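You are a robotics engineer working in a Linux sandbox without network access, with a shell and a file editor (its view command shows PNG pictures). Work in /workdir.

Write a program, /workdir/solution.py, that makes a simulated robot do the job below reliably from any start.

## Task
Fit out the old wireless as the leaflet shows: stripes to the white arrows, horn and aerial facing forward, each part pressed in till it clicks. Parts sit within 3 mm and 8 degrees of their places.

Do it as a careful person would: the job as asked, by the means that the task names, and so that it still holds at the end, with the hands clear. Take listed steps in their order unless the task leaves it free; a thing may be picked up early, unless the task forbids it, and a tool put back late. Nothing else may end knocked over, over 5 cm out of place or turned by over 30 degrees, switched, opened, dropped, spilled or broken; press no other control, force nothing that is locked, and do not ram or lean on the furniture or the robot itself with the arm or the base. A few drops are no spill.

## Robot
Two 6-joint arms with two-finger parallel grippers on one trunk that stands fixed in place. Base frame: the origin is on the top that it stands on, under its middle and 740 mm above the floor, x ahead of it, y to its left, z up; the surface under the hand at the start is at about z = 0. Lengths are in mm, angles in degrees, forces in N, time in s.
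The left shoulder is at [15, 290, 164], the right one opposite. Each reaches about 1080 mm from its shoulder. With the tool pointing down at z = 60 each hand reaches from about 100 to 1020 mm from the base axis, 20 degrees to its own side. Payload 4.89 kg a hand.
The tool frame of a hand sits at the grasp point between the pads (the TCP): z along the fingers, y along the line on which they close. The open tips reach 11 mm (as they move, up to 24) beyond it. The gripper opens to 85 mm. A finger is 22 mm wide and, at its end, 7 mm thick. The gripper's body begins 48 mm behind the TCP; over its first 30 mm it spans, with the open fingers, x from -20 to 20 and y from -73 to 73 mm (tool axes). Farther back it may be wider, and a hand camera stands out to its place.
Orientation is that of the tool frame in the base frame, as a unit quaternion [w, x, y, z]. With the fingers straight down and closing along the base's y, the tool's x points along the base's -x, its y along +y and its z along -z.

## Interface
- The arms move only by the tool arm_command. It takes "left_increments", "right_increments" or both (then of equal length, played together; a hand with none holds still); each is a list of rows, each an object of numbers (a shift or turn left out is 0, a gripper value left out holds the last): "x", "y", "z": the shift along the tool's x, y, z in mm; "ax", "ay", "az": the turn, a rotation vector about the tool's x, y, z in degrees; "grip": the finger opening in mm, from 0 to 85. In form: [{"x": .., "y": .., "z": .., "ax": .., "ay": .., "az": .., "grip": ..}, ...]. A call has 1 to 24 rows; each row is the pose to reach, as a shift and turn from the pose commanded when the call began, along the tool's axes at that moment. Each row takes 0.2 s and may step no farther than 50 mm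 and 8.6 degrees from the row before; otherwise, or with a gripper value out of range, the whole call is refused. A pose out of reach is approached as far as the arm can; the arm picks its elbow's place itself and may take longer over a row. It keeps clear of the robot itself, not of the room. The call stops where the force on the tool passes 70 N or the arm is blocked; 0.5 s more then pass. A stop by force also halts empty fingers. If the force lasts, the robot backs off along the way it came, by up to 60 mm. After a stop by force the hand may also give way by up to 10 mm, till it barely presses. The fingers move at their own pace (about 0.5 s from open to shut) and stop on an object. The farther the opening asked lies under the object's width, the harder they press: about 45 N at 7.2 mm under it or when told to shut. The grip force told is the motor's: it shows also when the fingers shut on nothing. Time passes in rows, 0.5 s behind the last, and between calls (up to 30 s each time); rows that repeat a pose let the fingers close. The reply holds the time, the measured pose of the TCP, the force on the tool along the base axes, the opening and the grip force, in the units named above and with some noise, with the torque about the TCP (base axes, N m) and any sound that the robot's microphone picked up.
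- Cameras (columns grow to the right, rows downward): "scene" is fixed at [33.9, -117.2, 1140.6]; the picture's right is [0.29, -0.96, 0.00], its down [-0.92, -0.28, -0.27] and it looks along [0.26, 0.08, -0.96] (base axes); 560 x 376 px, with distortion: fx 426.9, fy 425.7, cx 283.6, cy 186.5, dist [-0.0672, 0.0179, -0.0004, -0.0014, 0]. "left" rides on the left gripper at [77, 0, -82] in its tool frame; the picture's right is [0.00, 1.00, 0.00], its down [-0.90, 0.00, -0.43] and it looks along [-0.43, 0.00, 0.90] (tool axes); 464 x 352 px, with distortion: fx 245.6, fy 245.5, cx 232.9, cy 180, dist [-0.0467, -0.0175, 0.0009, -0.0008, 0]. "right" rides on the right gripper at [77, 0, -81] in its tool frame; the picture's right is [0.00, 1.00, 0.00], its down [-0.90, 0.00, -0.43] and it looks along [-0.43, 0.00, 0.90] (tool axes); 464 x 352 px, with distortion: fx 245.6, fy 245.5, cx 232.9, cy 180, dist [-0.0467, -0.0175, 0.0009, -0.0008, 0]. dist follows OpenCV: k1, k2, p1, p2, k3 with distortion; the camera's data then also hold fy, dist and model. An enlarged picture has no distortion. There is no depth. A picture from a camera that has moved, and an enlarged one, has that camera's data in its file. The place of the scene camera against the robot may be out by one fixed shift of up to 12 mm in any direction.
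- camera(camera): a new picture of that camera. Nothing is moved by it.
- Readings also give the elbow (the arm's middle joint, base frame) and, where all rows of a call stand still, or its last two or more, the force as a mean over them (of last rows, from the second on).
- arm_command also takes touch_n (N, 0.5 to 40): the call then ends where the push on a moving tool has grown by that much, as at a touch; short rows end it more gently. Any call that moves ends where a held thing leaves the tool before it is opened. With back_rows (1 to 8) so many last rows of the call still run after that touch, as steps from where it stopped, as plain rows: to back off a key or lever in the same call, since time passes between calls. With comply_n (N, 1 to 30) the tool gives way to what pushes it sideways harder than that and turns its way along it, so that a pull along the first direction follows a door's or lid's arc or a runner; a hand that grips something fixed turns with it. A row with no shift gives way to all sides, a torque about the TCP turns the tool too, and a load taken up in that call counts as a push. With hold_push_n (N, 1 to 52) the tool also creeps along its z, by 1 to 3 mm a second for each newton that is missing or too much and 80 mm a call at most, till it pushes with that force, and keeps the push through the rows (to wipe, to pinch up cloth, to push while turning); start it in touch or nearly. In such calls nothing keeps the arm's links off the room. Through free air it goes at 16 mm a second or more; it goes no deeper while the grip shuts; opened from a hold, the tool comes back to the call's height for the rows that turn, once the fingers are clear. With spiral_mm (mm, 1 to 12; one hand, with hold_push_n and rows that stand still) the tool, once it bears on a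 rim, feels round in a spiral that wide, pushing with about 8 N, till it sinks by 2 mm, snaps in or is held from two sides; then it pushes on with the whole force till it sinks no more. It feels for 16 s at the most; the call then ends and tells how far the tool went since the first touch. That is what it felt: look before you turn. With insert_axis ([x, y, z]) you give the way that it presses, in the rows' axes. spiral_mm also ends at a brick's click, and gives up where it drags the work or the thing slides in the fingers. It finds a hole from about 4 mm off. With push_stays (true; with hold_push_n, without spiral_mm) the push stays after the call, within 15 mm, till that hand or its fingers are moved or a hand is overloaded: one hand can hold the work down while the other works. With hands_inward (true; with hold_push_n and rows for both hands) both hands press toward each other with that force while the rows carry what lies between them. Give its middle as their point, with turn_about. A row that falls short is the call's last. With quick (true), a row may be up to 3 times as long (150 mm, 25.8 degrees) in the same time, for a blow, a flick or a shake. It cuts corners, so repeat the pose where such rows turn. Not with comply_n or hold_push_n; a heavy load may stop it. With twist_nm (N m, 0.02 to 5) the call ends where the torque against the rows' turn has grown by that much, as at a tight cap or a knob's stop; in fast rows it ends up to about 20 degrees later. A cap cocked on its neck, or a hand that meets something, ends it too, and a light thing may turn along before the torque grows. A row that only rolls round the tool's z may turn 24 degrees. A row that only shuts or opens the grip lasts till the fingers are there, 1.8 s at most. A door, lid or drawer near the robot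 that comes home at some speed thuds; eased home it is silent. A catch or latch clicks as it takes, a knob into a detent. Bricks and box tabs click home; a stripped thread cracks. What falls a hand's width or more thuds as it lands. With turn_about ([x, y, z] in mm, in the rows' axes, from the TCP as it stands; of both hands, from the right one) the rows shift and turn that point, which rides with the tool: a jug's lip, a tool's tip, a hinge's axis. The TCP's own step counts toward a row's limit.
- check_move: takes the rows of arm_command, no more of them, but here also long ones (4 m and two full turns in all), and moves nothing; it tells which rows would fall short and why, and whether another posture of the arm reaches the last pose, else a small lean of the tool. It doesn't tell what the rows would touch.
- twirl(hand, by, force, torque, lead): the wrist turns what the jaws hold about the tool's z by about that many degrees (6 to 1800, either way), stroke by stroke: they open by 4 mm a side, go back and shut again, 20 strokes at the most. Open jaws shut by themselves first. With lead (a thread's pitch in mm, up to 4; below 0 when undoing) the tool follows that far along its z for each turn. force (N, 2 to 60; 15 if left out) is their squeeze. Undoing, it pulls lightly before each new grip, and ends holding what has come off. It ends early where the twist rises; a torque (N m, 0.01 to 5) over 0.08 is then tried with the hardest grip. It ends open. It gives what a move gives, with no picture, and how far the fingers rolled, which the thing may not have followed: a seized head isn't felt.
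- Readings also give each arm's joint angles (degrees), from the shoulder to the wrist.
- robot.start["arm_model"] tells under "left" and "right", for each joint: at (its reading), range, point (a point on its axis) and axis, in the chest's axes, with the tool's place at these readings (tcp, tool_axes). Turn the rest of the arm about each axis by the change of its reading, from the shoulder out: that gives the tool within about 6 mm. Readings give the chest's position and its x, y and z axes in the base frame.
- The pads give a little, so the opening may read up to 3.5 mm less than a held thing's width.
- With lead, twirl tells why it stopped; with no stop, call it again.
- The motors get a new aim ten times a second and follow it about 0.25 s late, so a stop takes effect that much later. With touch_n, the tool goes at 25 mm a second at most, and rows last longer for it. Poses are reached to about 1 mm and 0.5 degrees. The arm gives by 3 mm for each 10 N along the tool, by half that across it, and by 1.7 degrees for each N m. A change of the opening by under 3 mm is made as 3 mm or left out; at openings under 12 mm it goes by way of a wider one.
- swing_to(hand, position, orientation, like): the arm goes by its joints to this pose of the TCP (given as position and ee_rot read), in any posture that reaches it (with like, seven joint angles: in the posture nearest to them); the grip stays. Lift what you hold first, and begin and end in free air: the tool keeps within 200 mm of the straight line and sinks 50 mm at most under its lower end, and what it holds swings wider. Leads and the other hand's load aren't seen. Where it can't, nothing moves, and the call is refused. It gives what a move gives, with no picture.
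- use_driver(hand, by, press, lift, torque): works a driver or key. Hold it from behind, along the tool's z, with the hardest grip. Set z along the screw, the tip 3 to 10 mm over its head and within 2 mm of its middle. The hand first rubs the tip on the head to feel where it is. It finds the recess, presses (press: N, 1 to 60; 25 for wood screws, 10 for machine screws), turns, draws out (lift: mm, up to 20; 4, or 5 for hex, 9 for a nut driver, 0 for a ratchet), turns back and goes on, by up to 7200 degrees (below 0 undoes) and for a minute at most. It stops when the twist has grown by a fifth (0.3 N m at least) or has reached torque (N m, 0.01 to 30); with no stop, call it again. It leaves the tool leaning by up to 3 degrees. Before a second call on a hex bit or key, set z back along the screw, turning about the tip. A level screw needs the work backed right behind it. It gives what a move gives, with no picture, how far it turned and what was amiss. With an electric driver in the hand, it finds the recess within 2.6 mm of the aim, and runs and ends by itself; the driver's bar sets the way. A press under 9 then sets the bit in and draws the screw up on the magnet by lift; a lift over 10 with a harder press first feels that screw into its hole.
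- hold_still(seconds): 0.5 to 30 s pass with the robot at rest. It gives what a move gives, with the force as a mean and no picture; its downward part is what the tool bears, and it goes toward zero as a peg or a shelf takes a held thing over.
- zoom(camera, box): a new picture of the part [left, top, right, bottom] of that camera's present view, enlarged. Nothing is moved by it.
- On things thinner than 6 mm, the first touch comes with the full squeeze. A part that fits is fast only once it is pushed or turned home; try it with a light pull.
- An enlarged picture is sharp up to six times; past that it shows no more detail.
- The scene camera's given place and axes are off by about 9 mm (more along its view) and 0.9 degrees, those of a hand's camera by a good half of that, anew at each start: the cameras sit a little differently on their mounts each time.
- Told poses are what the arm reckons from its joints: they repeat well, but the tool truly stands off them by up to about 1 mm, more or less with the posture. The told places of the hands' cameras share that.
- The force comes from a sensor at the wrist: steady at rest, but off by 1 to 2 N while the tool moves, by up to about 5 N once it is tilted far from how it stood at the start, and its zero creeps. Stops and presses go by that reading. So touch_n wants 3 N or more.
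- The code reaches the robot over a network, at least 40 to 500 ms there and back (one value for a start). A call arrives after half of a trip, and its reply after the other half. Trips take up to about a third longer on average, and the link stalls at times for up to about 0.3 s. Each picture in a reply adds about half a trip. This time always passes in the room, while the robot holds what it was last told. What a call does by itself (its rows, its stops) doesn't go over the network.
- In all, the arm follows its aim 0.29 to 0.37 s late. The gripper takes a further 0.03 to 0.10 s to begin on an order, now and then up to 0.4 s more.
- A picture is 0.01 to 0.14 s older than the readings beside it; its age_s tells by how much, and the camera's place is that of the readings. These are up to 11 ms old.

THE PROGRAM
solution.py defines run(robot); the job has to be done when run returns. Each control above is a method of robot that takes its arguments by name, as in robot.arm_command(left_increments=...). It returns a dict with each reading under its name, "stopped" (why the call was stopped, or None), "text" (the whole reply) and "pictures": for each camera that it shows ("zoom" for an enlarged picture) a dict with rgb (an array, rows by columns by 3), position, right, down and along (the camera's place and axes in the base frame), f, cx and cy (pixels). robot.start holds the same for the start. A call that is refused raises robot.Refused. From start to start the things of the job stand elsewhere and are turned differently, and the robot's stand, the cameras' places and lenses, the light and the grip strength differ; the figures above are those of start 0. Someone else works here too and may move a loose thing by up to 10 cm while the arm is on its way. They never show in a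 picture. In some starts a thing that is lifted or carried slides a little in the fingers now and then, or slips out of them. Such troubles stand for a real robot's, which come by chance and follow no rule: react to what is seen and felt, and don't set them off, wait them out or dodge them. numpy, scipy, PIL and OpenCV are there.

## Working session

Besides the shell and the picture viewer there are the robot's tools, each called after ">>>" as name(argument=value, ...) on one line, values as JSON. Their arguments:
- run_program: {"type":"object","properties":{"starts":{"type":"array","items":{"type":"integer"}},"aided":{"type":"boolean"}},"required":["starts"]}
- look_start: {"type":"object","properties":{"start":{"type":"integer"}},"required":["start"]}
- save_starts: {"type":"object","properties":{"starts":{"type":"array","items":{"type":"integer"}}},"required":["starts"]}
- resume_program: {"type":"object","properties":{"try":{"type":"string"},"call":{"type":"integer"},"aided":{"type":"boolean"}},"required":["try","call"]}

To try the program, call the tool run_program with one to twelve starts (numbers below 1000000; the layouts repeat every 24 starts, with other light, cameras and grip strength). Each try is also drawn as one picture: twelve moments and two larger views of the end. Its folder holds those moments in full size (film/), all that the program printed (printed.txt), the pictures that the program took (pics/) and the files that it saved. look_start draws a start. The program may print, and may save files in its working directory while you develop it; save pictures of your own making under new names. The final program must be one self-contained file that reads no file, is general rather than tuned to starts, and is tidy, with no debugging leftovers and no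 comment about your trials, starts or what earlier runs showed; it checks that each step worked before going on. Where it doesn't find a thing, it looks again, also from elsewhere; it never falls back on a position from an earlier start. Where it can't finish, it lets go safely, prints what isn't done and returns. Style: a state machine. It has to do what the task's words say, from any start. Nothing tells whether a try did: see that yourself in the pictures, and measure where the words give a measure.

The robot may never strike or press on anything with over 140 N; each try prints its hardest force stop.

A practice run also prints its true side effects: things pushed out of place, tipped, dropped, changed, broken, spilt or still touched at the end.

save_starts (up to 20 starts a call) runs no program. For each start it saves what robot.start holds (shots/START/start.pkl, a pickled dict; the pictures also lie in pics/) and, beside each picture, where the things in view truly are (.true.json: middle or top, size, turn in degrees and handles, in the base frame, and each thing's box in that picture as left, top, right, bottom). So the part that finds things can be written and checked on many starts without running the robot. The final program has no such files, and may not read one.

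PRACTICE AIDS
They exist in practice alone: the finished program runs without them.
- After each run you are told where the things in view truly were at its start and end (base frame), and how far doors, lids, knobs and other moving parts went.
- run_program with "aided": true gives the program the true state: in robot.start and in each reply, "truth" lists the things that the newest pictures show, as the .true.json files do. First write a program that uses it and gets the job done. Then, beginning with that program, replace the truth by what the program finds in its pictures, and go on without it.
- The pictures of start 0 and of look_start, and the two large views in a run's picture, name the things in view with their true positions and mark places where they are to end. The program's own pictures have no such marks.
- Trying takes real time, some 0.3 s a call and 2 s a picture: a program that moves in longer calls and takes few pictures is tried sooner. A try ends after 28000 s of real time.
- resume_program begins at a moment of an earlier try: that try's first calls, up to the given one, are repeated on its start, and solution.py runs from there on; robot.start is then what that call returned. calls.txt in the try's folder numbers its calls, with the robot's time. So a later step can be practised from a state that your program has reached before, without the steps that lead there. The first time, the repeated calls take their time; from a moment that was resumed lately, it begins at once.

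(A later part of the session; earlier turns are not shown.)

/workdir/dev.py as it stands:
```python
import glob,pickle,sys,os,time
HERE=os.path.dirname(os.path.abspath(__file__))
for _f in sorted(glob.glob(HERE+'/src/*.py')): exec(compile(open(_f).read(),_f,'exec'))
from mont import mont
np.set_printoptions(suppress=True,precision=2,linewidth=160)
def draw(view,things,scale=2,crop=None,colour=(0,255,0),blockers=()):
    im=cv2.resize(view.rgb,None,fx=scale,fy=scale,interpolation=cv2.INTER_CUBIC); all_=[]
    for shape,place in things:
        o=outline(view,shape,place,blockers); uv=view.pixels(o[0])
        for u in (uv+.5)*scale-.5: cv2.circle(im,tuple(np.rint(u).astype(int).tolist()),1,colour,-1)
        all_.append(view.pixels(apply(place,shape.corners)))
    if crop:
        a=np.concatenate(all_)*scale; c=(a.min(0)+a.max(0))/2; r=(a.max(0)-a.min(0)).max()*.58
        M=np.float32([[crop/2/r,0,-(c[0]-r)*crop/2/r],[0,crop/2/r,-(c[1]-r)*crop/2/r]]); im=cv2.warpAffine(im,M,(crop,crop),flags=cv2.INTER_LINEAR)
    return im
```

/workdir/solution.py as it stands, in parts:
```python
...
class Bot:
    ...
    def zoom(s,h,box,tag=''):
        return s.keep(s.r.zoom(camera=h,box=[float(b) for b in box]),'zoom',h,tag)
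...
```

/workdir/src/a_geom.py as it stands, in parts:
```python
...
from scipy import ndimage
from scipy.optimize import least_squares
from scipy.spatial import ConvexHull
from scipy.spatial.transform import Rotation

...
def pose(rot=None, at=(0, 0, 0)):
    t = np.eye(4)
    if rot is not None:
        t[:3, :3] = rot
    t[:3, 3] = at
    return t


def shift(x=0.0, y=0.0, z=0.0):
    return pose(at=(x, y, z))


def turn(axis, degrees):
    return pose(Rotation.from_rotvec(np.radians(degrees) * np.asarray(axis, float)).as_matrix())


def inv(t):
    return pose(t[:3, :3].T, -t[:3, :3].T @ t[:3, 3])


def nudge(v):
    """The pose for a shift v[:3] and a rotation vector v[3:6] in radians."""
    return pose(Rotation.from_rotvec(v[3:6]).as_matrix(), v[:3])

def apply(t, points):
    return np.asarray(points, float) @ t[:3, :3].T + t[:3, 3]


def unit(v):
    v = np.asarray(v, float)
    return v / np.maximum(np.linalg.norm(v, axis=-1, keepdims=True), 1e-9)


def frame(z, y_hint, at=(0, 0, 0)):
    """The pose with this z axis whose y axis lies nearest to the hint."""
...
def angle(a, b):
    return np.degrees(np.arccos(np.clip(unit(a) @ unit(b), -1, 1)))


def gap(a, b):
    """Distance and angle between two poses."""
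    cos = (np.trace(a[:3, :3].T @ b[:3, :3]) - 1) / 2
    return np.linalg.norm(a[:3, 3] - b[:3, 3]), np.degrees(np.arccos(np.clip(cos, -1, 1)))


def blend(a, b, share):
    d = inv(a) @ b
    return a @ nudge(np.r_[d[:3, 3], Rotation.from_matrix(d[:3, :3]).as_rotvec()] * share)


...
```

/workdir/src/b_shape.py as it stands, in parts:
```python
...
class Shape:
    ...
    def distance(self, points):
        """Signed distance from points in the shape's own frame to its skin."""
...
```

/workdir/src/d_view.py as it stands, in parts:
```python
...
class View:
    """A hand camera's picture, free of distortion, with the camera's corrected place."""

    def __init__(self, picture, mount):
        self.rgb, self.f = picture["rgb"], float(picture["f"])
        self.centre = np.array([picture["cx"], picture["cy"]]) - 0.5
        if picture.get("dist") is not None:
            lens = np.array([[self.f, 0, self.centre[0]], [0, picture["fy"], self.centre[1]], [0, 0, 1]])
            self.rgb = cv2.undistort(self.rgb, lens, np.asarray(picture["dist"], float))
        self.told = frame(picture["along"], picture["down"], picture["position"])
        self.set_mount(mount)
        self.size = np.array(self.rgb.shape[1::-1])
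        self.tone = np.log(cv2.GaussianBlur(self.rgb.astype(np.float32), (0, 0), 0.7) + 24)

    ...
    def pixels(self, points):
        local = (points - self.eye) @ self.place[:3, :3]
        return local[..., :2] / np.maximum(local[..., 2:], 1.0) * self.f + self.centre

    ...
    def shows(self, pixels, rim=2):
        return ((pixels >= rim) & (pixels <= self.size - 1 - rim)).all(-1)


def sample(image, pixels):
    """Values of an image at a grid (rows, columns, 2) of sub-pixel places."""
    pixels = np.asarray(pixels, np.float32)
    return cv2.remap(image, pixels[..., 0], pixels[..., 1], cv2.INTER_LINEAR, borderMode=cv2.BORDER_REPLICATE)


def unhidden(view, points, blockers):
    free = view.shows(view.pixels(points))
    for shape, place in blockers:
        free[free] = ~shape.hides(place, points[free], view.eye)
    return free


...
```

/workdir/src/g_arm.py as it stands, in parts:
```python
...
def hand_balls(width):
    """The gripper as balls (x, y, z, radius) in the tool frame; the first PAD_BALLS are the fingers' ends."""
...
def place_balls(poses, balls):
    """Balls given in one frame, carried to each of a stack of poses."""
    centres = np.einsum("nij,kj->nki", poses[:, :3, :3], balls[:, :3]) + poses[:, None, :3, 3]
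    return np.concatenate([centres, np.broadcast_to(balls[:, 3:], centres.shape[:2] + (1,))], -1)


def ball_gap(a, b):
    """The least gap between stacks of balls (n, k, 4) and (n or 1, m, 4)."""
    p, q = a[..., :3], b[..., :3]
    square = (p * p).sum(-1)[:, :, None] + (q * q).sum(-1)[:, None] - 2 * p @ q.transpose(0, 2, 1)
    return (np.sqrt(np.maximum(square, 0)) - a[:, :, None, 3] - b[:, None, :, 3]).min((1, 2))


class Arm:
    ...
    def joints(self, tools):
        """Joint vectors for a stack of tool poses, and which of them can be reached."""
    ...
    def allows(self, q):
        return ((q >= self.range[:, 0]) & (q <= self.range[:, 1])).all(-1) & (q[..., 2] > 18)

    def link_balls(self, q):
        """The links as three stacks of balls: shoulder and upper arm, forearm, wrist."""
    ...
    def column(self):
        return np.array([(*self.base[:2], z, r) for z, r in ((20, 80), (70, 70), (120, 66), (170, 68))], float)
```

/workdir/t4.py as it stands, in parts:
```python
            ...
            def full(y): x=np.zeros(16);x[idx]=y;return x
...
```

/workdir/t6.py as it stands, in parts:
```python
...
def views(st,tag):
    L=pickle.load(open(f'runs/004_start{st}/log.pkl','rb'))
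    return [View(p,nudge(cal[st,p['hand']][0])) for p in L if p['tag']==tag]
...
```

>>> run_program(starts=[1], aided=true)

```text
start 1: the program ran to its end; ended at 134 s after 61 calls; force stops 2, the hardest at 124 N; side effects: none; picture: runs/006_start1/film.png
truly, at the start (base frame, mm): wireless set middle [329.0, -40.0, 47.0], turned -92.0 degrees; radio valve middle [430.0, 240.0, 63.0], turned -65.0 degrees; output valve middle [244.0, 326.0, 27.0], turned 158.0 degrees; plug-in coil middle [251.0, -370.0, 20.0], turned -25.0 degrees; plug-in coil middle [317.0, -431.0, 55.0], turned -93.0 degrees; plug-in coil middle [323.0, -281.0, 58.0], turned -93.0 degrees; small knob middle [234.0, -277.0, 23.0], turned -123.0 degrees; large tuning knob middle [181.0, -354.0, 23.0], turned 96.0 degrees; small knob middle [409.0, -274.0, 23.0], turned 162.0 degrees; loudspeaker horn middle [180.0, 234.0, 50.0], turned -153.0 degrees; frame aerial middle [420.0, -361.0, 110.0], turned -73.0 degrees; blue t-shirt middle [602.0, -5.0, 32.0], its own corners (two of the hem, then the upper outer ends) [[681.0, 0.0, 1.0], [609.0, -9.0, 1.0], [553.0, 94.0, 1.0], [657.0, -81.0, 1.0]], the middle of its top edge [518.0, 18.0, 5.0], 20% lying open; leaflet middle [596.0, -367.0, 133.0], turned -91.0 degrees; coil board middle [320.0, -356.0, 18.0], turned -93.0 degrees
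truly, at the end (base frame, mm): wireless set middle [328.0, -40.0, 47.0], turned -93.0 degrees; radio valve middle [390.0, 35.0, 109.0], turned -92.0 degrees; radio valve middle [299.0, 380.0, 27.0], turned 27.0 degrees; radio valve middle [300.0, 236.0, 27.0], turned -16.0 degrees; output valve middle [244.0, 326.0, 27.0], turned 158.0 degrees; plug-in coil middle [251.0, -370.0, 20.0], turned -25.0 degrees; plug-in coil middle [316.0, -431.0, 55.0], turned -93.0 degrees; plug-in coil middle [324.0, -130.0, 105.0], turned -92.0 degrees; small knob middle [233.0, -277.0, 23.0], turned -123.0 degrees; large tuning knob middle [181.0, -354.0, 23.0], turned 97.0 degrees; small knob middle [409.0, -274.0, 23.0], turned 162.0 degrees; loudspeaker horn middle [180.0, 234.0, 50.0], turned -153.0 degrees; frame aerial middle [380.0, -181.0, 168.0], turned -92.0 degrees; valve board middle [330.0, 280.0, 18.0], turned -90.0 degrees; checked napkin middle [548.0, 384.0, 25.0], its own corners [[570.0, 381.0, 12.0], [570.0, 269.0, 4.0], [550.0, 497.0, 32.0], [583.0, 445.0, 0.0]], 19% lying open; leaflet middle [596.0, -367.0, 133.0], turned -91.0 degrees
ce: 0.1 | right_position: [382.3, -180.2, 263.7] | right_wrist_force: [0.6, 0.0, 0.8] | right_torque: [-0.05, 0.03, 0.01] | right_width: 8.0 | right_finger_force: 54.4 | stops so far: 2, the hardest at 124 N | stopped in row 4 (right hand): the force on the tool changed by as much as was asked; the commanded pose now lies on the row's line, as far along as the tool got
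left [ -0.8   0.2 -19.7]
STOP right stopped in row 5 (right hand): it sank and bears again, or is held from two sides; the commanded pose is now the measured one
## spiral time_s: 127.0 | left_position: [399.9, 349.8, 331.5] | left_wrist_force: [0.2, 0.3, 0.0] | left_mean force: [0.15, 0.11, -0.06] | left_torque: [-0.05, 0.03, 0.01] | left_width: 50.0 | left_finger_force: 0.0 | right_position: [380.7, -181.3, 243.4] | right_wrist_force: [-1.0, 0.0, 1.3] | right_mean force: [-0.2, 0.13, 7.69] | right_torque: [-0.08, 0.0, 0.01] | right_width: 8.0 | right_finger_force: 53.8 | the right tool went since the first touch: [-1.8, -0.9, -20.3] | heard: snap | stops so far: 2, the hardest at 124 N | stopped in row 5 (right hand): it sank and bears again, or is held from two sides; the commanded pose is now the measured one
left [-1.9 -1.4  0.6]
## push time_s: 129.4 | left_position: [399.7, 349.8, 331.7] | left_wrist_force: [0.1, 0.2, -0.1] | left_mean force: [0.08, 0.18, -0.05] | left_torque: [-0.04, 0.02, 0.0] | left_width: 50.0 | left_finger_force: 0.1 | right_position: [380.7, -181.0, 240.7] | right_wrist_force: [-10.3, -4.3, 49.5] | right_mean force: [-8.39, -3.13, 37.93] | right_torque: [-0.02, 0.3, 0.05] | right_width: 8.0 | right_finger_force: 54.7 | stops so far: 2, the hardest at 124 N
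left [-1.6 -1.4  3.3]
## open time_s: 131.7 | left_position: [399.9, 349.7, 331.5] | left_wrist_force: [-0.1, 0.0, 0.0] | left_mean force: [-0.03, 0.09, 0.03] | left_torque: [0.0, 0.01, 0.01] | left_width: 50.0 | left_finger_force: 0.0 | right_position: [380.6, -181.0, 240.6] | right_wrist_force: [0.3, 0.2, 0.1] | right_mean force: [0.01, 0.1, 0.23] | right_torque: [-0.04, 0.05, 0.01] | right_width: 29.6 | right_finger_force: 0.0 | stops so far: 2, the hardest at 124 N
left [-1.6 -1.5  3.4]
short right [18.5  0.2] 
right_joint angles: [17.3, -13.5, 0.0, 88.7, 75.1, 90.0, 109.3]
right_elbow: [-37.0, -442.9, 577.0]
right joints allow a turn about the tool's z of: [60.0, -280.0]
chest position: [0.2, 0.2, 163.9]
chest axes: [[1.0, 0.0, 0.0], [0.0, 1.0, 0.0], [0.0, 0.0, 1.0]]
stops so far: 2, the hardest at 124 N
```

```bash
cd /workdir; sed -e 's/left_\(wrist_force\|torque\|mean force\)/L\1/g' runs/006_start1/printed.txt | awk '/^##/{n=split($0,a," \\| "); s=""; h=(c<7?"left":"right"); for(i=1;i<=n;i++){ if(c<6 && a[i]~/^right_/) continue; if(c>=6 && (a[i]~/^left_/||a[i]~/^L/)) continue; s=s a[i] " | "}; print s; c++; next}{print}' | cut -c1-620 | head -70
```

```text
## grip time_s: 5.1 | left_position: [429.3, 240.4, 85.0] | Lwrist_force: [-0.3, -0.4, 1.6] | Lmean force: [-0.29, -0.38, 1.31] | Ltorque: [0.02, 0.01, 0.03] | left_width: 34.3 | left_finger_force: 54.9 | 
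## lift time_s: 6.5 | left_position: [430.2, 240.3, 107.7] | Lwrist_force: [0.4, -0.2, -0.8] | Ltorque: [0.04, 0.08, -0.01] | left_width: 34.3 | left_finger_force: 54.7 | 
STOP left stopped in row 7 (left hand): the force on the tool changed by as much as was asked; the commanded pose now lies on the row's line, as far along as the tool got
short left [10.9  0.3] rn about the tool's z of: [110.0, -230.0]
chest position: [0.2, 0.2, 163.9]
chest axes: [[1.0, 0.0, 0.0], [0.0, 1.0, 0.0], [0.0, 0.0, 1.0]]
stopped in row 7 (left hand): the force on the tool changed by as much as was asked; the commanded pose now lies on the row's line, as far along as the tool got
## touch time_s: 13.7 | left_position: [390.4, 36.2, 136.9] | Lwrist_force: [0.3, 0.0, -2.8] | Ltorque: [-0.01, 0.07, 0.02] | left_width: 34.3 | left_finger_force: 54.5 | stopped in row 7 (left hand): the force on the tool changed by as much as was asked; the commanded pose now lies on the row's line, as far along as the tool got | 
left [ 0.3  0.7 -7.9]
STOP left stopped in row 5 (left hand): it sank and bears again, or is held from two sides; the commanded pose is now the measured one
## spiral time_s: 22.9 | left_position: [387.5, 36.1, 130.7] | Lwrist_force: [3.9, -2.2, -9.4] | Lmean force: [-0.54, 0.26, 8.04] | Ltorque: [-0.05, 0.0, 0.05] | left_width: 34.3 | left_finger_force: 54.3 | the left tool went since the first touch: [-3.1, 0.2, -6.6] | heard: snap | stopped in row 5 (left hand): it sank and bears again, or is held from two sides; the commanded pose is now the measured one | 
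left [ 0.1 -2.2 -1.7]
## push time_s: 25.2 | left_position: [391.2, 35.0, 128.6] | Lwrist_force: [-3.0, 5.1, 47.1] | Lmean force: [-2.02, 4.32, 32.59] | Ltorque: [-0.04, -0.11, 0.03] | left_width: 34.3 | left_finger_force: 54.7 | 
left [-0.9  1.5  0.4]
## open time_s: 27.6 | left_position: [391.2, 35.0, 128.6] | Lwrist_force: [-0.4, -0.2, -0.2] | Lmean force: [-0.33, -0.08, 0.18] | Ltorque: [0.03, -0.02, 0.05] | left_width: 50.0 | left_finger_force: 0.0 | 
left [-0.9  1.5  0.4]
short left [21.3  1.4] ght_width: 85.2
right_finger_force: 0.1
right_joint angles: [-41.3, -3.1, 0.0, 98.4, 95.5, 90.0, -41.3]
right_elbow: [46.9, -400.0, 588.0]
left joints allow a turn about the tool's z of: [110.0, -230.0]
chest position: [0.2, 0.2, 163.9]
chest axes: [[1.0, 0.0, 0.0], [0.0, 1.0, 0.0], [0.0, 0.0, 1.0]]
## grip time_s: 38.8 | right_position: [322.8, -280.3, 76.5] | right_wrist_force: [-0.1, -0.1, 0.4] | right_mean force: [0.06, 0.09, 0.42] | right_torque: [-0.01, -0.01, 0.01] | right_width: 14.8 | right_finger_force: 55.0 | 
## lift time_s: 40.4 | right_position: [323.2, -280.7, 100.8] | right_wrist_force: [-0.1, 0.3, -0.8] | right_torque: [-0.04, -0.02, -0.01] | right_width: 14.8 | right_finger_force: 55.0 | 
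STOP right stopped in row 6 (right hand): the force on the tool changed by as much as was asked; the commanded pose now lies on the row's line, as far along as the tool got
short right [14.5  0.2] rn about the tool's z of: [50.0, -290.0]
chest position: [0.2, 0.2, 163.9]
chest axes: [[1.0, 0.0, 0.0], [0.0, 1.0, 0.0], [0.0, 0.0, 1.0]]
stopped in row 6 (right hand): the force on the tool changed by as much as was asked; the commanded pose now lies on the row's line, as far along as the tool got
## touch time_s: 47.2 | right_position: [325.5, -129.7, 133.5] | right_wrist_force: [-0.1, 0.3, -1.0] | right_torque: [-0.04, -0.01, -0.01] | right_width: 14.8 | right_finger_force: 54.8 | stopped in row 6 (right hand): the force on the tool changed by as much as was asked; the commanded pose now lies on the row's line, as far along as the tool got | 
left [  0.2  -0.4 -11.5]
STOP right stopped in row 5 (right hand): it sank and bears again, or is held from two sides; the commanded pose is now the measured one
## spiral time_s: 55.5 | right_position: [323.9, -130.6, 124.2] | right_wrist_force: [0.4, 0.6, 1.7] | right_mean force: [-0.01, 0.82, 7.26] | right_torque: [-0.06, -0.01, 0.0] | right_width: 14.8 | right_finger_force: 54.1 | the right tool went since the first touch: [-2.0, -1.0, 0.5] | stopped in row 5 (right hand): it sank and bears again, or is held from two sides; the commanded pose is now the measured one | 
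left [-0.7 -1.9 -2.2]
## push time_s: 57.9 | right_position: [324.9, -130.2, 122.3] | right_wrist_force: [-8.7, -5.1, 47.1] | right_mean force: [-6.96, -4.0, 39.46] | right_torque: [-0.39, 0.71, 0.01] | right_width: 14.8 | right_finger_force: 54.8 | heard: snap | 
left [-0.3 -0.9 -0.3]
## open time_s: 60.1 | right_position: [324.8, -130.2, 122.2] | right_wrist_force: [-0.1, 0.2, -0.1] | right_mean force: [-0.1, 0.31, 0.04] | right_torque: [-0.04, -0.02, 0.0] | right_width: 30.4 | right_finger_force: 0.0 | 
left [-0.3 -1.  -0.2]
short right [17.6  0.8] t_width: 30.4
right_finger_force: 0.0
right_joint angles: [27.7, -17.8, 0.0, 108.2, 91.3, 90.0, 119.5]
right_elbow: [-58.0, -474.1, 569.1]
right joints allow a turn about the tool's z of: [50.0, -290.0]
chest position: [0.2, 0.2, 163.9]
chest axes: [[1.0, 0.0, 0.0], [0.0, 1.0, 0.0], [0.0, 0.0, 1.0]]
STOP right stopped in row 3 (right hand): the force on the tool passed its limit at 124 N (the readings are from after the stop); the commanded pose is now the measured one
short right [41.7  0.4] 0]
chest position: [0.2, 0.2, 163.9]
chest axes: [[1.0, 0.0, 0.0], [0.0, 1.0, 0.0], [0.0, 0.0, 1.0]]
stops so far: 1, the hardest at 124 N
stopped in row 3 (right hand): the force on the tool passed its limit at 124 N (the readings are from after the stop); the commanded pose is now the measured one
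## grip time_s: 66.7 | right_position: [411.4, -273.6, 83.5] | right_wrist_force: [-0.2, 0.1, -0.1] | right_mean force: [-0.21, 0.23, 0.0] | right_torque: [-0.03, -0.05, 0.01] | right_width: 9.5 | right_finger_force: 0.1 | stops so far: 1, the hardest at 124 N | 
short right [9.9 3. ] angles: [4.1, -3.2, 0.0, 137.0, 134.3, 93.0, 102.3]
right_elbow: [36.1, -415.2, 587.9]
right joints allow a turn about the tool's z of: [70.0, -270.0]
chest position: [0.2, 0.2, 163.9]
chest axes: [[1.0, 0.0, 0.0003], [0.0, 1.0, -0.0003], [-0.0003, 0.0003, 1.0]]
stops so far: 1, the hardest at 124 N
## lift time_s: 68.1 | right_position: [412.0, -273.4, 76.4] | right_wrist_force: [-0.4, 5.4, 23.0] | right_torque: [-1.58, 0.0, -0.01] | right_width: 9.5 | right_finger_force: 0.1 | stops so far: 1, the hardest at 124 N | 
short right [12.8  2.8] right_joint angles: [-1.2, -17.4, 0.0, 124.4, 106.2, 87.3, 96.9]
right_elbow: [-66.9, -410.0, 569.1]
right joints allow a turn about the tool's z of: [70.0, -270.0]
chest position: [0.2, 0.2, 163.9]
chest axes: [[1.0, 0.0, 0.0], [0.0, 1.0, 0.0], [0.0, 0.0, 1.0]]
stops so far: 1, the hardest at 124 N
## touch time_s: 77.4 | right_position: [274.4, 61.5, 98.7] | right_wrist_force: [0.2, 0.4, 0.1] | right_torque: [-0.07, 0.02, 0.02] | right_width: 9.5 | right_finger_force: 0.0 | stops so far: 1, the hardest at 124 N | 
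left [ 0.2 -0.4  3.3]
## spiral time_s: 94.8 | right_position: [273.0, 60.6, 96.9] | right_wrist_force: [-0.7, 7.0, 7.0] | right_mean force: [-0.28, 3.14, 7.73] | right_torque: [-0.01, 0.05, 0.02] | right_width: 10.4 | right_finger_force: 2.1 | the right tool went since the first touch: [-1.5, -0.9, 0.0] | stops so far: 1, the hardest at 124 N | 
left [ 1.7 -1.1  5.1]
```

```bash
cd /workdir
df -h /workdir | tail -1; ls runs/006_start1/pics | head -8; head -c 600 runs/006_start1/calls.txt; cat runs/006_start1/pics/*.json | head -c 700; python -c "
import pickle
s=pickle.load(open('shots/3/start.pkl','rb'))
print([k for k in s]); print(s['left_ee_rot'],s['left_position'],s['right_position']); print({k:v for k,v in s['pictures']['left'].items() if k!='rgb'}); print(s['arm_model']['left']['range'])
for i in range(12):
  s=pickle.load(open(f'shots/{i}/start.pkl','rb')); print(s['left_position'],s['right_position'],s['chest position'])
"; grep -i -A3 "stopped" runs/006_start1/printed.txt | grep -c . ; tail -30 runs/005_start2/printed.txt
```

```text
/dev/vda        252G  1.6G   80G   2% /
000_left.json
000_left.png
000_right.json
000_right.png
000_scene.json
000_scene.png
007_left.json
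007_left.png
1 2.6 s arm_command
2 3.9 s arm_command
3 5.1 s arm_command
4 6.5 s arm_command
5 8.1 s arm_command
6 8.2 s camera
7 10.1 s arm_command
8 11.4 s arm_command
9 11.6 s camera
10 13.7 s arm_command
11 22.9 s arm_command
12 25.2 s arm_command
13 25.4 s camera
14 27.6 s arm_command
15 29.4 s arm_command
16 32.6 s arm_command
17 35.8 s arm_command
18 37.4 s arm_command
19 38.8 s arm_command
20 40.4 s arm_command
21 41.9 s arm_command
22 42.0 s camera
23 43.7 s arm_command
24 45.1 s arm_command
25 45.2 s camera
26 47.2 s arm_command
27 55.5 s arm_command
28 57.9 s arm_command
29 58.0 s camera
30 60.1{"position": [483.2, -27.6, 397.2], "right": [0.0012, 1.0, -0.0012], "down": [0.9023, -0.0005, 0.4311], "along": [0.4311, -0.0016, -0.9023], "f": 245.6, "cx": 232.9, "cy": 180.0, "fy": 245.5, "dist": [-0.0467, -0.0175, 0.0009, -0.0008, 0], "model": "radial", "age_s": 0.043}{"position": [422.5, -629.0, 391.9], "right": [0.0005, 1.0, -0.0024], "down": [0.9015, 0.0005, 0.4329], "along": [0.4329, -0.0024, -0.9014], "f": 245.6, "cx": 232.9, "cy": 180.0, "fy": 245.5, "dist": [-0.0467, -0.0175, 0.0009, -0.0008, 0], "model": "radial", "age_s": 0.044}{"position": [-135.3, -1193.5, 939.5], "right": [0.8972, -0.4416, 0.0], "down": [-0.2623, -0.5329, -0.8045], "along": [0.3553, 0.7218, -0.5939], "f": 47['stopped', 'text', 'time_s', 'left_position', 'left_ee_rot', 'left_wrist_force', 'left_torque', 'left_width', 'left_finger_force', 'left_joint angles', 'left_elbow', 'right_position', 'right_ee_rot', 'right_wrist_force', 'right_torque', 'right_width', 'right_finger_force', 'right_joint angles', 'right_elbow', 'chest position', 'chest axes', 'pictures', 'arm_model']
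[0.001, -0.001, 1.0, 0.001] [535.4, 169.5, 383.9] [440.0, -348.6, 373.2]
{'position': array([458.5, 169.4, 464.6]), 'right': array([-0.002 ,  1.    ,  0.0036]), 'down': array([9.023e-01, 2.000e-04, 4.311e-01]), 'along': array([ 0.4311,  0.0041, -0.9023]), 'f': 245.6, 'cx': 232.9, 'cy': 180.0, 'fy': 245.5, 'dist': array([-0.0467, -0.0175,  0.0009, -0.0008,  0.    ]), 'model': 'radial', 'age_s': 0.046}
[[-170.0, 170.0], [-95.0, 112.0], [0.0, 0.0], [2.0, 164.0], [-66.0, 273.0], [-170.0, 170.0], [-175.0, 175.0]]
[550.0, 108.5, 310.0] [453.2, -330.1, 379.6] [0.0, -0.1, 163.9]
[560.2, -27.9, 316.1] [499.7, -629.0, 310.4] [0.2, 0.2, 163.9]
[545.3, 132.4, 303.0] [477.5, -294.6, 384.2] [-0.0, 0.1, 163.9]
[535.4, 169.5, 383.9] [440.0, -348.6, 373.2] [0.1, 0.0, 163.9]
[541.5, 146.8, 321.2] [534.9, -400.2, 289.2] [0.0, -0.0, 164.1]
[382.9, -65.7, 323.3] [457.3, -624.0, 381.0] [0.1, 0.0, 164.1]
[545.5, 131.6, 327.6] [607.0, -464.1, 321.2] [0.0, -0.1, 163.8]
[554.2, 86.3, 314.3] [607.6, -439.5, 358.5] [0.0, -0.1, 163.9]
[474.7, -4.6, 390.5] [456.3, -524.8, 388.7] [-0.0, 0.1, 164.0]
[543.2, 140.3, 347.3] [569.9, -347.8, 336.2] [0.0, 0.0, 163.9]
[471.9, 51.0, 392.0] [505.2, -370.7, 330.4] [0.0, 0.0, 164.0]
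[560.9, -11.5, 315.6] [442.5, -416.1, 292.8] [0.0, -0.1, 163.9]
55
[-0.0, 0.1, 163.9]
[38.3, -33.7, 0.0, 116.8, 131.7, 81.2, -7.5]
time_s: 21.7
left_position: [400.2, 119.6, 329.9]
left_ee_rot: [0.0, 0.342, 0.94, -0.001]
left_wrist_force: [1.1, 0.0, -0.2]
left_mean force: [1.01, 0.04, -0.51]
left_torque: [-0.02, 0.17, 0.01]
left_width: 25.8
left_finger_force: 0.0
left_joint angles: [24.2, -7.9, 0.0, 99.8, 91.9, 89.9, -15.8]
left_elbow: [3.9, 438.2, 585.0]
right_position: [266.8, -38.4, 481.0]
right_ee_rot: [0.378, -0.384, 0.823, 0.178]
right_wrist_force: [-2.8, -2.2, -1.4]
right_mean force: [-2.78, -2.14, -1.69]
right_torque: [0.31, -0.36, -0.17]
right_width: 85.3
right_finger_force: 0.0
right_joint angles: [38.0, -33.9, 0.0, 117.1, 132.0, 80.7, -7.8]
right_elbow: [-131.0, -560.2, 517.1]
left joints allow a turn about the tool's z of: [160.0, -190.0]
chest position: [-0.0, 0.1, 163.9]
chest axes: [[1.0, 0.0, 0.0], [0.0, 1.0, 0.0], [0.0, 0.0, 1.0]]
```

```bash
cd /workdir; python - <<'E'
import re
p='src/a_geom.py'; s=open(p).read()
s=s.replace("from scipy.optimize import least_squares\n","from scipy.optimize import least_squares\nfrom scipy.sparse.csgraph import dijkstra\n")
s=s.replace('''def inv(t):
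    return pose(t[:3, :3].T, -t[:3, :3].T @ t[:3, 3])
''','''def inv(t):
    back = np.zeros_like(t)
    back[..., :3, :3] = np.swapaxes(t[..., :3, :3], -1, -2)
    back[..., :3, 3:] = -back[..., :3, :3] @ t[..., :3, 3:]
    back[..., 3, 3] = 1
    return back
''')
s=s.replace('''    return np.degrees(np.arccos(np.clip(unit(a) @ unit(b), -1, 1)))''','''    return np.degrees(np.arccos(np.clip((unit(a) * unit(b)).sum(-1), -1, 1)))''')
s=s.replace('''    cos = (np.trace(a[:3, :3].T @ b[:3, :3]) - 1) / 2
    return np.linalg.norm(a[:3, 3] - b[:3, 3]), np.degrees(np.arccos(np.clip(cos, -1, 1)))''','''    cos = ((a[..., :3, :3] * b[..., :3, :3]).sum((-1, -2)) - 1) / 2
    return np.linalg.norm(a[..., :3, 3] - b[..., :3, 3], axis=-1), np.degrees(np.arccos(np.clip(cos, -1, 1)))''')
s+='''

def slant(bearing, lean):
    """Unit vectors that lean from the vertical toward a bearing."""
    bearing, lean = np.broadcast_arrays(np.radians(bearing), np.radians(lean))
    return np.stack([np.cos(bearing) * np.sin(lean), np.sin(bearing) * np.sin(lean), np.cos(lean)], -1)
'''
open(p,'w').write(s)
p='src/b_shape.py'; s=open(p).read()
s=s.rstrip('\n')+'''

    def gap(self, place, balls):
        """The least gap between this shape at place and each of a stack of ball sets."""
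        local = apply(inv(place), balls[..., :3])
        outside = np.maximum(np.abs(local - self.middle) - (self.high - self.low) / 2, 0)
        gaps = np.sqrt((outside * outside).sum(-1)) - balls[..., 3]
        near = gaps < 30
        if near.any():
            gaps[near] = np.maximum(self.distance(local[near]) - balls[..., 3][near], np.where(outside[near].any(-1), gaps[near], -99))
        return gaps.min(-1)

    def balls(self, count=150, radius=2.0):
        points = np.concatenate([self.skin_at[::max(1, len(self.skin_at) // count)], self.corners[::3]])
        return np.c_[points, np.full(len(points), radius)]
'''
open(p,'w').write(s)
p='src/d_view.py'; s=open(p).read()
s=s.replace('''    def __init__(self, picture, mount):
        self.rgb, self.f''','''    def __init__(self, picture, mount, hand=None, robot=np.zeros((0, 4))):
        self.hand, self.robot = hand, robot
        self.rgb, self.f''')
s=s.replace('''    pixels = np.asarray(pixels, np.float32)
    return cv2.remap''','''    pixels = np.asarray(pixels, np.float32)
    if not pixels.size:
        return np.zeros(pixels.shape[:-1] + image.shape[2:], image.dtype)
    return cv2.remap''')
s=s.replace('''def unhidden(view, points, blockers):
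    free = view.shows(view.pixels(points))
''','''def behind_balls(balls, points, eye):
    """Which points lie behind any of these balls as seen from the eye."""
    centres, rays = balls[:, :3] - eye, points - eye
    lengths = np.linalg.norm(rays, axis=1, keepdims=True)
    along = (rays / lengths) @ centres.T
    return (((centres * centres).sum(1) - along ** 2 < balls[:, 3] ** 2) & (along > balls[:, 3] + 10) & (along < lengths)).any(1)


def unhidden(view, points, blockers):
    free = view.shows(view.pixels(points)) & ~behind_balls(view.robot, points, view.eye)
''')
open(p,'w').write(s)
E
cat > src/h_world.py <<'E'


# ---------------------------------------------------------------- what stands where, and ways between

TRAVEL_GAP = 18.0
JOINT_MM = np.array([7.0, 8.0, 6.5, 4.5, 4.5, 1.6])
MAST = np.array([(-0.25 * (z - 100), 0, z, 24) for z in range(100, 900, 30)]
                + [(x, 0, 80, 36) for x in range(-100, 71, 28)] + [(0, 0, 25, 55)], float)


class Thing:
    def __init__(self, name, shape, place=None):
        self.name, self.shape, self.place = name, shape, place


class Hand:
    """One arm as last read, with its camera's mount and the part it holds (at pose hold in the tool frame)."""

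    def __init__(self, name, start):
        self.name, self.arm, self.mount = name, Arm(name, start), np.eye(4)
        self.other = self.load = self.hold = None

    def read(self, reply):
        w, x, y, z = reply[self.name + "_ee_rot"]
        self.tool = pose(Rotation.from_quat([x, y, z, w]).as_matrix(), reply[self.name + "_position"])
        self.q = np.delete(np.array(reply[self.name + "_joint angles"], float), 2)
        self.width = float(np.clip(reply[self.name + "_width"], 0, 85))
        self.squeeze = reply[self.name + "_finger_force"]
        self.force = np.array(reply[self.name + "_wrist_force"], float)

    def end_balls(self):
        """The gripper and its load as balls in the tool frame."""
        balls = hand_balls(self.width)
        if self.load:
            balls = np.concatenate([balls, place_balls(self.hold[None], self.load.balls)[0]])
        return balls

    def balls(self, q=None, ends=None):
        q = self.q if q is None else q
        ends = place_balls(self.arm.tools(q), self.end_balls() if ends is None else ends)
        return np.concatenate([ends, *self.arm.link_balls(q), self.arm.column()[None]], 1)[0]


class World:
    def __init__(self):
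        self.things = []
        self.dice = np.random.default_rng(0)

    def standing(self, skip=()):
        return [(t.shape, t.place) for t in self.things if t.place is not None and t not in skip]

    def room(self, balls, skip=()):
        """The least gap from each of a stack of ball sets to the table and the things on it."""
        least = (balls[..., 2] - balls[..., 3]).min(1)
        low, high = (balls[..., :3] - balls[..., 3:]).min(1), (balls[..., :3] + balls[..., 3:]).max(1)
        for shape, place in self.standing(skip):
            corners = apply(place, shape.corners)
            near = ((low < corners.max(0) + 30) & (high > corners.min(0) - 30)).all(1)
            if near.any():
                least[near] = np.minimum(least[near], shape.gap(place, balls[near]))
        return np.minimum(least, 30)

    def arm_room(self, hand, q, ends, others):
        """The least gap that the links keep from everything, and the gripper from the robot, less a reserve."""
        upper, fore, wrist = hand.arm.link_balls(q)
        ends = place_balls(hand.arm.tools(q), ends)
        fixed = np.concatenate([MAST, others])[None]
        own = np.concatenate([upper, np.broadcast_to(hand.arm.column(), (len(upper), 4, 4))], 1)
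        return np.min([self.room(np.concatenate([fore, wrist], 1)) - 6,
                       ball_gap(np.concatenate([upper, fore, wrist, ends], 1), fixed) - 6,
                       ball_gap(np.concatenate([wrist[:, 2:], ends], 1), own) - 6,
                       ball_gap(ends, fore) + 4], 0)

    def clearance(self, hand, q, others, ends=None):
        q, ends = np.atleast_2d(q), hand.end_balls() if ends is None else ends
        return np.minimum(self.room(place_balls(hand.arm.tools(q), ends)), self.arm_room(hand, q, ends, others))

    def route(self, hand, goal):
        """Joint vectors that lead from where the hand is to the goal in free air, or None."""
        arm, others, ends = hand.arm, hand.other.balls(), np.array([hand.q, goal])
        tips = arm.tools(ends)
        tight = np.minimum(self.clearance(hand, ends, others) - 1.5, TRAVEL_GAP)

        def free(q):
            tools = arm.tools(q)
            away = np.array([np.add(*(np.array(gap(tools, tip)) * [[1], [1.5]])) for tip in tips])
            need = np.minimum((tight[:, None] + 0.2 * away).min(0), TRAVEL_GAP)
            at = tools[:, :3, 3]
            return (self.clearance(hand, q, others) >= need) & (((at > (60, -720, 0)) & (at < (760, 720, 680))).all(1) | (away.min(0) < 120))

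        def passable(a, b):
            return free(np.linspace(a, b, int(np.abs(b - a) @ JOINT_MM / 22) + 3)).all()

        if passable(*ends):
            return [goal]
        lifted = [shift(z=up) @ tip @ shift(z=-back) for tip in tips for up, back in ((50, 0), (0, 50), (110, 0), (60, 60), (190, 0))]
        q, ok = arm.joints(np.array(lifted))
        nodes = np.concatenate([ends, q[ok]])
        for spread in (0.4, 0.8, 1.3):
            share = self.dice.random((120, 1))
            q = ends[0] * (1 - share) + ends[1] * share + self.dice.normal(0, spread, (120, 6)) * (25, 18, 25, 25, 20, 40) - (0, 6, 8, 8, 0, 0)
            q = q[arm.allows(q)]
            nodes = np.concatenate([nodes, q[free(q)][:22]])
            cost = np.linalg.norm((nodes[:, None] - nodes) * JOINT_MM, axis=-1) + 120
            checked = set()
            while len(checked) < 260:
                before = dijkstra(cost, indices=0, return_predecessors=True)[1]
                if before[1] < 0:
                    break
                path = [1]
                while path[0]:
                    path.insert(0, before[path[0]])
                for i, j in zip(path, path[1:]):
                    if (i, j) not in checked:
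                        checked.add((i, j))
                        if not passable(nodes[i], nodes[j]):
                            cost[i, j] = cost[j, i] = 0
                            break
                else:
                    return list(nodes[path[1:]])
        return None
E
cat > src/i_rig.py <<'E'


# ---------------------------------------------------------------- driving the robot

DOWN = pose(np.diag([-1.0, 1.0, -1.0]))
RESTS = [(320, 70, 400), (330, 35, 400), (400, 0, 400), (400, -35, 400)]
OUTLOOKS = slant(np.r_[0, np.tile(np.arange(0, 360, 30), 3)], np.r_[0, np.repeat((18, 34, 50), 12)])
ATTITUDES = np.array([turn(Z, yaw) @ DOWN @ turn(Y, pitch) for yaw in range(0, 360, 20) for pitch in (25, 0, -20)])


class Setback(Exception):
    """A step did not work as it should."""


class Rig:
    """The robot's calls, in terms of poses and views."""

    def __init__(self, robot, world):
        self.robot, self.world = robot, world
        self.hands = [Hand(name, robot.start) for name in ("left", "right")]
        self.hands[0].other, self.hands[1].other = self.hands[::-1]
        self.read(robot.start)

    def read(self, reply):
        for hand in self.hands:
            hand.read(reply)
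        return reply

    def command(self, hand, rows, **options):
        return self.read(self.robot.arm_command(**{hand.name + "_increments": rows}, **options))

    def wait(self, seconds=0.5):
        return self.read(self.robot.hold_still(seconds=seconds))

    def grip(self, hand, width):
        return self.command(hand, [{"grip": float(np.clip(width, 0, 85))}])

    def play(self, hand, tools, **options):
        """Runs through these tool poses and comes to rest; gives the reason for a stop, if any."""
        base = hand.tool
        for first in range(0, len(tools), 24):
            steps = inv(base) @ np.array(tools[first:first + 24])
            numbers = np.c_[steps[:, :3, 3], Rotation.from_matrix(steps[:, :3, :3]).as_rotvec(degrees=True)]
            reply = self.command(hand, [dict(zip(("x", "y", "z", "ax", "ay", "az"), map(float, row))) for row in numbers], **options)
            if reply["stopped"]:
                return reply["stopped"]
            base = base @ steps[-1]
        for _ in range(6):
            before = hand.tool
            if max(gap(before, base)) < 1.2:
                break
            self.wait()
            if max(gap(before, hand.tool)) < 0.4:
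                break
        return None

    def glide(self, hand, goal, step=20.0, **options):
        """Moves in a straight line, by step mm a row at most."""
        far, wide = gap(hand.tool, goal)
        count = int(max(far / step, wide / min(step / 2, 7))) + 1
        return self.play(hand, [blend(hand.tool, goal, (k + 1) / count) for k in range(count)] + [goal], **options)

    def follow(self, hand, path):
        """Moves along joint-space legs, easing into each corner."""
        tools, begin = [], hand.q
        error = hand.tool @ inv(hand.arm.tools(begin)[0])
        for end in path:
            line = np.linspace(begin, end, 60)
            poses = error @ hand.arm.tools(line)
            far, wide = gap(poses[1:], poses[:-1])
            effort = np.r_[0, np.cumsum(np.max([far / 40, wide / 7.5, np.abs(end - begin).max() / 59 / 9 + 0 * far], 0) + 1e-6)]
            marks = np.r_[np.linspace(0, effort[-1], int(effort[-1]) + 2)[1:]]
            marks = np.r_[marks[:-1], marks[-1] - 0.3 * marks[0], marks[-1], marks[-1]]
            tools += list(error @ hand.arm.tools(begin + np.interp(marks, effort, np.linspace(0, 1, 60))[:, None] * (end - begin)))
            begin = end
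        return self.play(hand, tools)

    def rest_postures(self, hand):
        tools = [shift(*(hand.arm.base * (1, 1, 0) + radius * slant(-hand.arm.side * bearing, 90) + z * Z)) @ turn(Z, -hand.arm.side * bearing) @ DOWN
                 for radius, bearing, z in RESTS]
        return hand.arm.joints(np.array(tools))[0]

    def others_at_rest(self, hand):
        """The balls of the other arm in each posture that it can be sent to, or as it is while it holds something."""
        other = hand.other
        return [other.balls()] + [other.balls(q) for q in self.rest_postures(other)]

    def make_way(self, hand, postures):
        """Sends the other arm to rest if it is near any of these postures of the hand."""
        other, mine = hand.other, np.concatenate([hand.balls(q) for q in postures])[None]
        if ball_gap(mine, other.balls()[None])[0] > 32:
            return
        self.send_to_rest(other, mine)

    def send_to_rest(self, hand, keep_from):
        rests = self.rest_postures(hand)
        gaps = np.array([ball_gap(keep_from, hand.balls(q)[None])[0] for q in rests])
        for k in np.argsort(np.abs(rests - hand.q) @ JOINT_MM - 60 * np.minimum(gaps, 45)):
            path = self.world.route(hand, rests[k])
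            if path:
                return self.follow(hand, path)
        return None

    def travel(self, hand, goal, then=(), alone=False):
        """Brings the tool to the goal through free air; then lists the tool poses that it will go on to."""
        q, ok = hand.arm.joints(np.array([goal, *then]))
        if not ok[0]:
            raise Setback("out of reach")
        if not alone:
            self.make_way(hand, q)
        for attempt in range(3):
            far, wide = gap(hand.tool, goal)
            if far < 4 and wide < 2:
                return
            path = self.world.route(hand, q[0])
            if path:
                load = hand.load
                stop = self.follow(hand, path)
                if load and not self.holds(hand):
                    raise Setback("the part slipped out")
                if stop:
                    self.glide(hand, shift(z=15) @ hand.tool, 6, touch_n=20)
            elif attempt == 0 and not alone:
                self.send_to_rest(hand.other, np.concatenate([hand.balls(p) for p in np.linspace(hand.q, q[0], 4)])[None])
        if gap(hand.tool, goal)[0] > 8:
            raise Setback("no way there")

    def holds(self, hand):
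        return hand.squeeze > 8 and hand.width > hand.load.thinnest

    def look(self, hand, target=None, radius=0.0):
        """A picture from the hand's camera as it stands, enlarged to a ball round the target."""
        camera, box = hand.tool @ CAMERA @ hand.mount, None
        if target is not None:
            x, y, z = apply(inv(camera), target)
            half = np.clip(245.6 * radius * np.linalg.norm([x, y, z]) / max(z, 1) ** 2, 30, 176) * np.array([464 / 352, 1])
            middle = np.clip(np.array([x, y]) * 245.6 / max(z, 1) + (232, 179), half, (464, 352) - half)
            box = [float(v) for v in np.r_[middle - half, middle + half]] if half[1] < 165 else None
        reply = self.robot.zoom(camera=hand.name, box=box) if box else self.robot.camera(camera=hand.name)
        robot = np.concatenate([h.balls(ends=hand_balls(h.width) + (0, 0, 0, 1.5)) for h in self.hands] + [MAST])
        return View(reply["pictures"]["zoom" if box else hand.name], hand.mount, hand, robot)

    def framed(self, hand, cameras, target, radius):
        """Which camera poses have the ball round the target in the picture and clear of the fingers."""
        local = apply(np.eye(4), np.einsum("nji,nj->ni", cameras[:, :3, :3], target - cameras[:, :3, 3]))
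        size = np.degrees(np.arcsin(np.minimum(radius / np.linalg.norm(local, axis=1), 1)))
        inside = (np.degrees(np.arctan2(np.abs(local[:, :2]), local[:, 2:])) + size[:, None] < (42, 35)).all(1)
        fingers = place_balls(inv(CAMERA)[None], hand.end_balls())[0]
        fingers = fingers[fingers[:, 2] > 35]
        apart = angle(local[:, None], fingers[:, :3]) - np.degrees(np.arcsin(fingers[:, 3] / np.linalg.norm(fingers[:, :3], axis=1)))
        return inside & (apart.min(1) > size)

    def seek_view(self, hands, target, radius, distance, worth, core=None):
        """Goes to the free camera pose that is worth most for the way there, and takes a picture of the target."""
        target, options = np.asarray(target, float), []
        eyes = np.concatenate([target + OUTLOOKS * distance * s for s in (1, 1.25, 1.55)])
        cameras = np.repeat((ATTITUDES @ CAMERA)[None], len(eyes), 0)
        cameras[..., :3, 3] = eyes[:, None]
        cameras = cameras.reshape(-1, 4, 4)
        for hand in hands:
            q, ok = hand.arm.joints(cameras @ inv(CAMERA))
            ok[ok] = self.framed(hand, cameras[ok], target, core or radius)
            value = worth(cameras[ok]) - np.abs(q[ok] - hand.q) @ JOINT_MM / 3000 - 0.6 * (np.linalg.norm(cameras[ok, :3, 3] - target, axis=1) / distance - 1)
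            options += [(v, hand, posture) for v, posture in zip(value, q[ok])]
        options.sort(key=lambda option: -option[0])
        for first in range(0, min(len(options), 1200), 60):
            good = []
            for hand in hands:
                mine = [(v, q) for v, h, q in options[first:first + 60] if h is hand]
                if mine:
                    postures = np.array([q for _, q in mine])
                    free = [self.world.clearance(hand, postures, others) > TRAVEL_GAP + 2 for others in self.others_at_rest(hand)[:2]]
                    good += [(v - 0.25 * (not now), hand, q) for (v, q), now, later in zip(mine, *free) if now or later]
            for _, hand, q in sorted(good, key=lambda option: -option[0])[:3]:
                try:
                    self.travel(hand, hand.arm.tools(q)[0])
                except Setback:
                    continue
                return self.look(hand, target, radius)
        raise Setback("no place to look from")
E
cat > build.py <<'E'
import glob,sys
src=''.join(open(f).read() for f in sorted(glob.glob('src/*.py')))
for extra in sys.argv[1:]: src+='\n\n'+open(extra).read()
open('solution.py','w').write(src); compile(src,'solution.py','exec'); print(len(src.split('\n')),'lines')
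E
cat > rec.py <<'E'
import pickle as _pk, time as _tm, traceback as _tb
class _Rec:
    def __init__(s,robot):
        s._r=robot; s.start=robot.start; s.Refused=robot.Refused; s._f=open('calls.pkl','wb'); s._put('start',{},robot.start); s.n=0; s.t=robot.start.get('time_s',0)
    def _put(s,name,kw,r):
        r=dict(r); r['pictures']={k:dict(v,rgb=cv2.imencode('.png',v['rgb'])[1].tobytes()) for k,v in r.get('pictures',{}).items()}
        _pk.dump((name,kw,r),s._f); s._f.flush()
    def __getattr__(s,name):
        def call(**kw):
            r=getattr(s._r,name)(**kw); s.n+=1; s.t=r.get('time_s',s.t); s._put(name,kw,r)
            if r.get('stopped'): print(f'   [{s.n} {s.t}] stop:',r['stopped'][:130])
            for l in r['text'].split('\n'):
                if l.startswith('heard'): print(f'   [{s.n} {s.t}]',l)
            return r
        return call
_run=run
def run(robot):
    global REC
    REC=_Rec(robot); t=_tm.process_time()
    try: _run(REC)
    finally: print('cpu',round(_tm.process_time()-t,1))
E
```

```text
(no output)
```

```bash
cd /workdir; cat t10.py; python - <<'E'
import json,glob
for i in range(12):
    seen={}
    for f in glob.glob(f'shots/{i}/pics/*.true.json'):
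        for t in json.load(open(f))['things']:
            seen[(t['name'],tuple(t['centre']))]=t
    print(i,[(k[0][:6],k[1][:2],t.get('yaw')) for k,t in seen.items() if k[0] in('leaflet','coil board','valve board','wireless set')])
E
```

```text
from dev import *
d=pickle.load(open('shots/0/start.pkl','rb')); 
print([k for k in d])
A={h:Arm(h,d) for h in('left','right')}
cal=pickle.load(open('cal1.pkl','rb'))
for st in(0,2):
  L=pickle.load(open(f'runs/004_start{st}/log.pkl','rb'))
  for p in [p for p in L if p['tag'] in('set','coils','valves')][::3]:
    a=A[p['hand']];q=np.delete(p['joints'],2); print(p['hand'],np.round(gap(a.tools(q)[0],p['tool']),2),a.joints(p['tool'])[0][0]-q)
  for h in A:
    V=[View(p,np.eye(4)) for p in L if p['tag']=='setz' and p['hand']==h]; sights=[]
    for v in V:
        t=time.time();S,sc=search_set(v);t=time.time()-t;S2,sp=settle_set([v],S);print(' ',round(t,1),round(sc,2),S[:3,3],S2[:3,3],len(sp[0]))
        if len(sp[0])>10: sights.append((v,sp[0]))
    M,S,e=solve_mount(sights,flat_set(S2)); print(st,h,M[:3,3],np.degrees(Rotation.from_matrix(M[:3,:3]).as_rotvec()),S[:3,3],heading(S[:,0]),e)
0 [('wirele', (353.0, 71.0), 81.0), ('leafle', (596.0, -266.0), -88.0), ('coil b', (330.0, -250.0), -90.0)]
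1 [('wirele', (329.0, -40.0), -92.0), ('leafle', (596.0, -367.0), -91.0), ('coil b', (320.0, -356.0), -93.0)]
2 [('wirele', (318.0, 63.0), -89.0), ('leafle', (590.0, -266.0), -89.0), ('coil b', (330.0, -250.0), -90.0)]
3 [('wirele', (297.0, 58.0), 10.0), ('leafle', (600.0, -265.0), -90.0), ('coil b', (326.0, -258.0), -99.0)]
4 [('wirele', (268.0, 85.0), 166.0), ('leafle', (600.0, -265.0), -90.0), ('coil b', (336.0, -241.0), -90.0)]
5 [('wirele', (293.0, -42.0), 90.0), ('leafle', (600.0, -365.0), -90.0), ('coil b', (328.0, -352.0), -93.0)]
6 [('wirele', (262.0, 64.0), -28.0), ('leafle', (597.0, -252.0), -91.0)]
7 [('wirele', (266.0, 54.0), -176.0), ('leafle', (604.0, -250.0), -89.0)]
8 [('wirele', (266.0, -10.0), -7.0), ('leafle', (600.0, -365.0), -90.0), ('coil b', (330.0, -350.0), -90.0)]
9 [('wirele', (274.0, 57.0), -6.0), ('leafle', (592.0, -246.0), -89.0), ('coil b', (330.0, -250.0), -90.0)]
10 [('wirele', (324.0, 60.0), -93.0), ('leafle', (598.0, -223.0), -91.0), ('coil b', (330.0, -250.0), -90.0)]
11 [('wirele', (283.0, 20.0), 3.0), ('leafle', (605.0, -333.0), -90.0), ('coil b', (330.0, -300.0), -90.0)]
```

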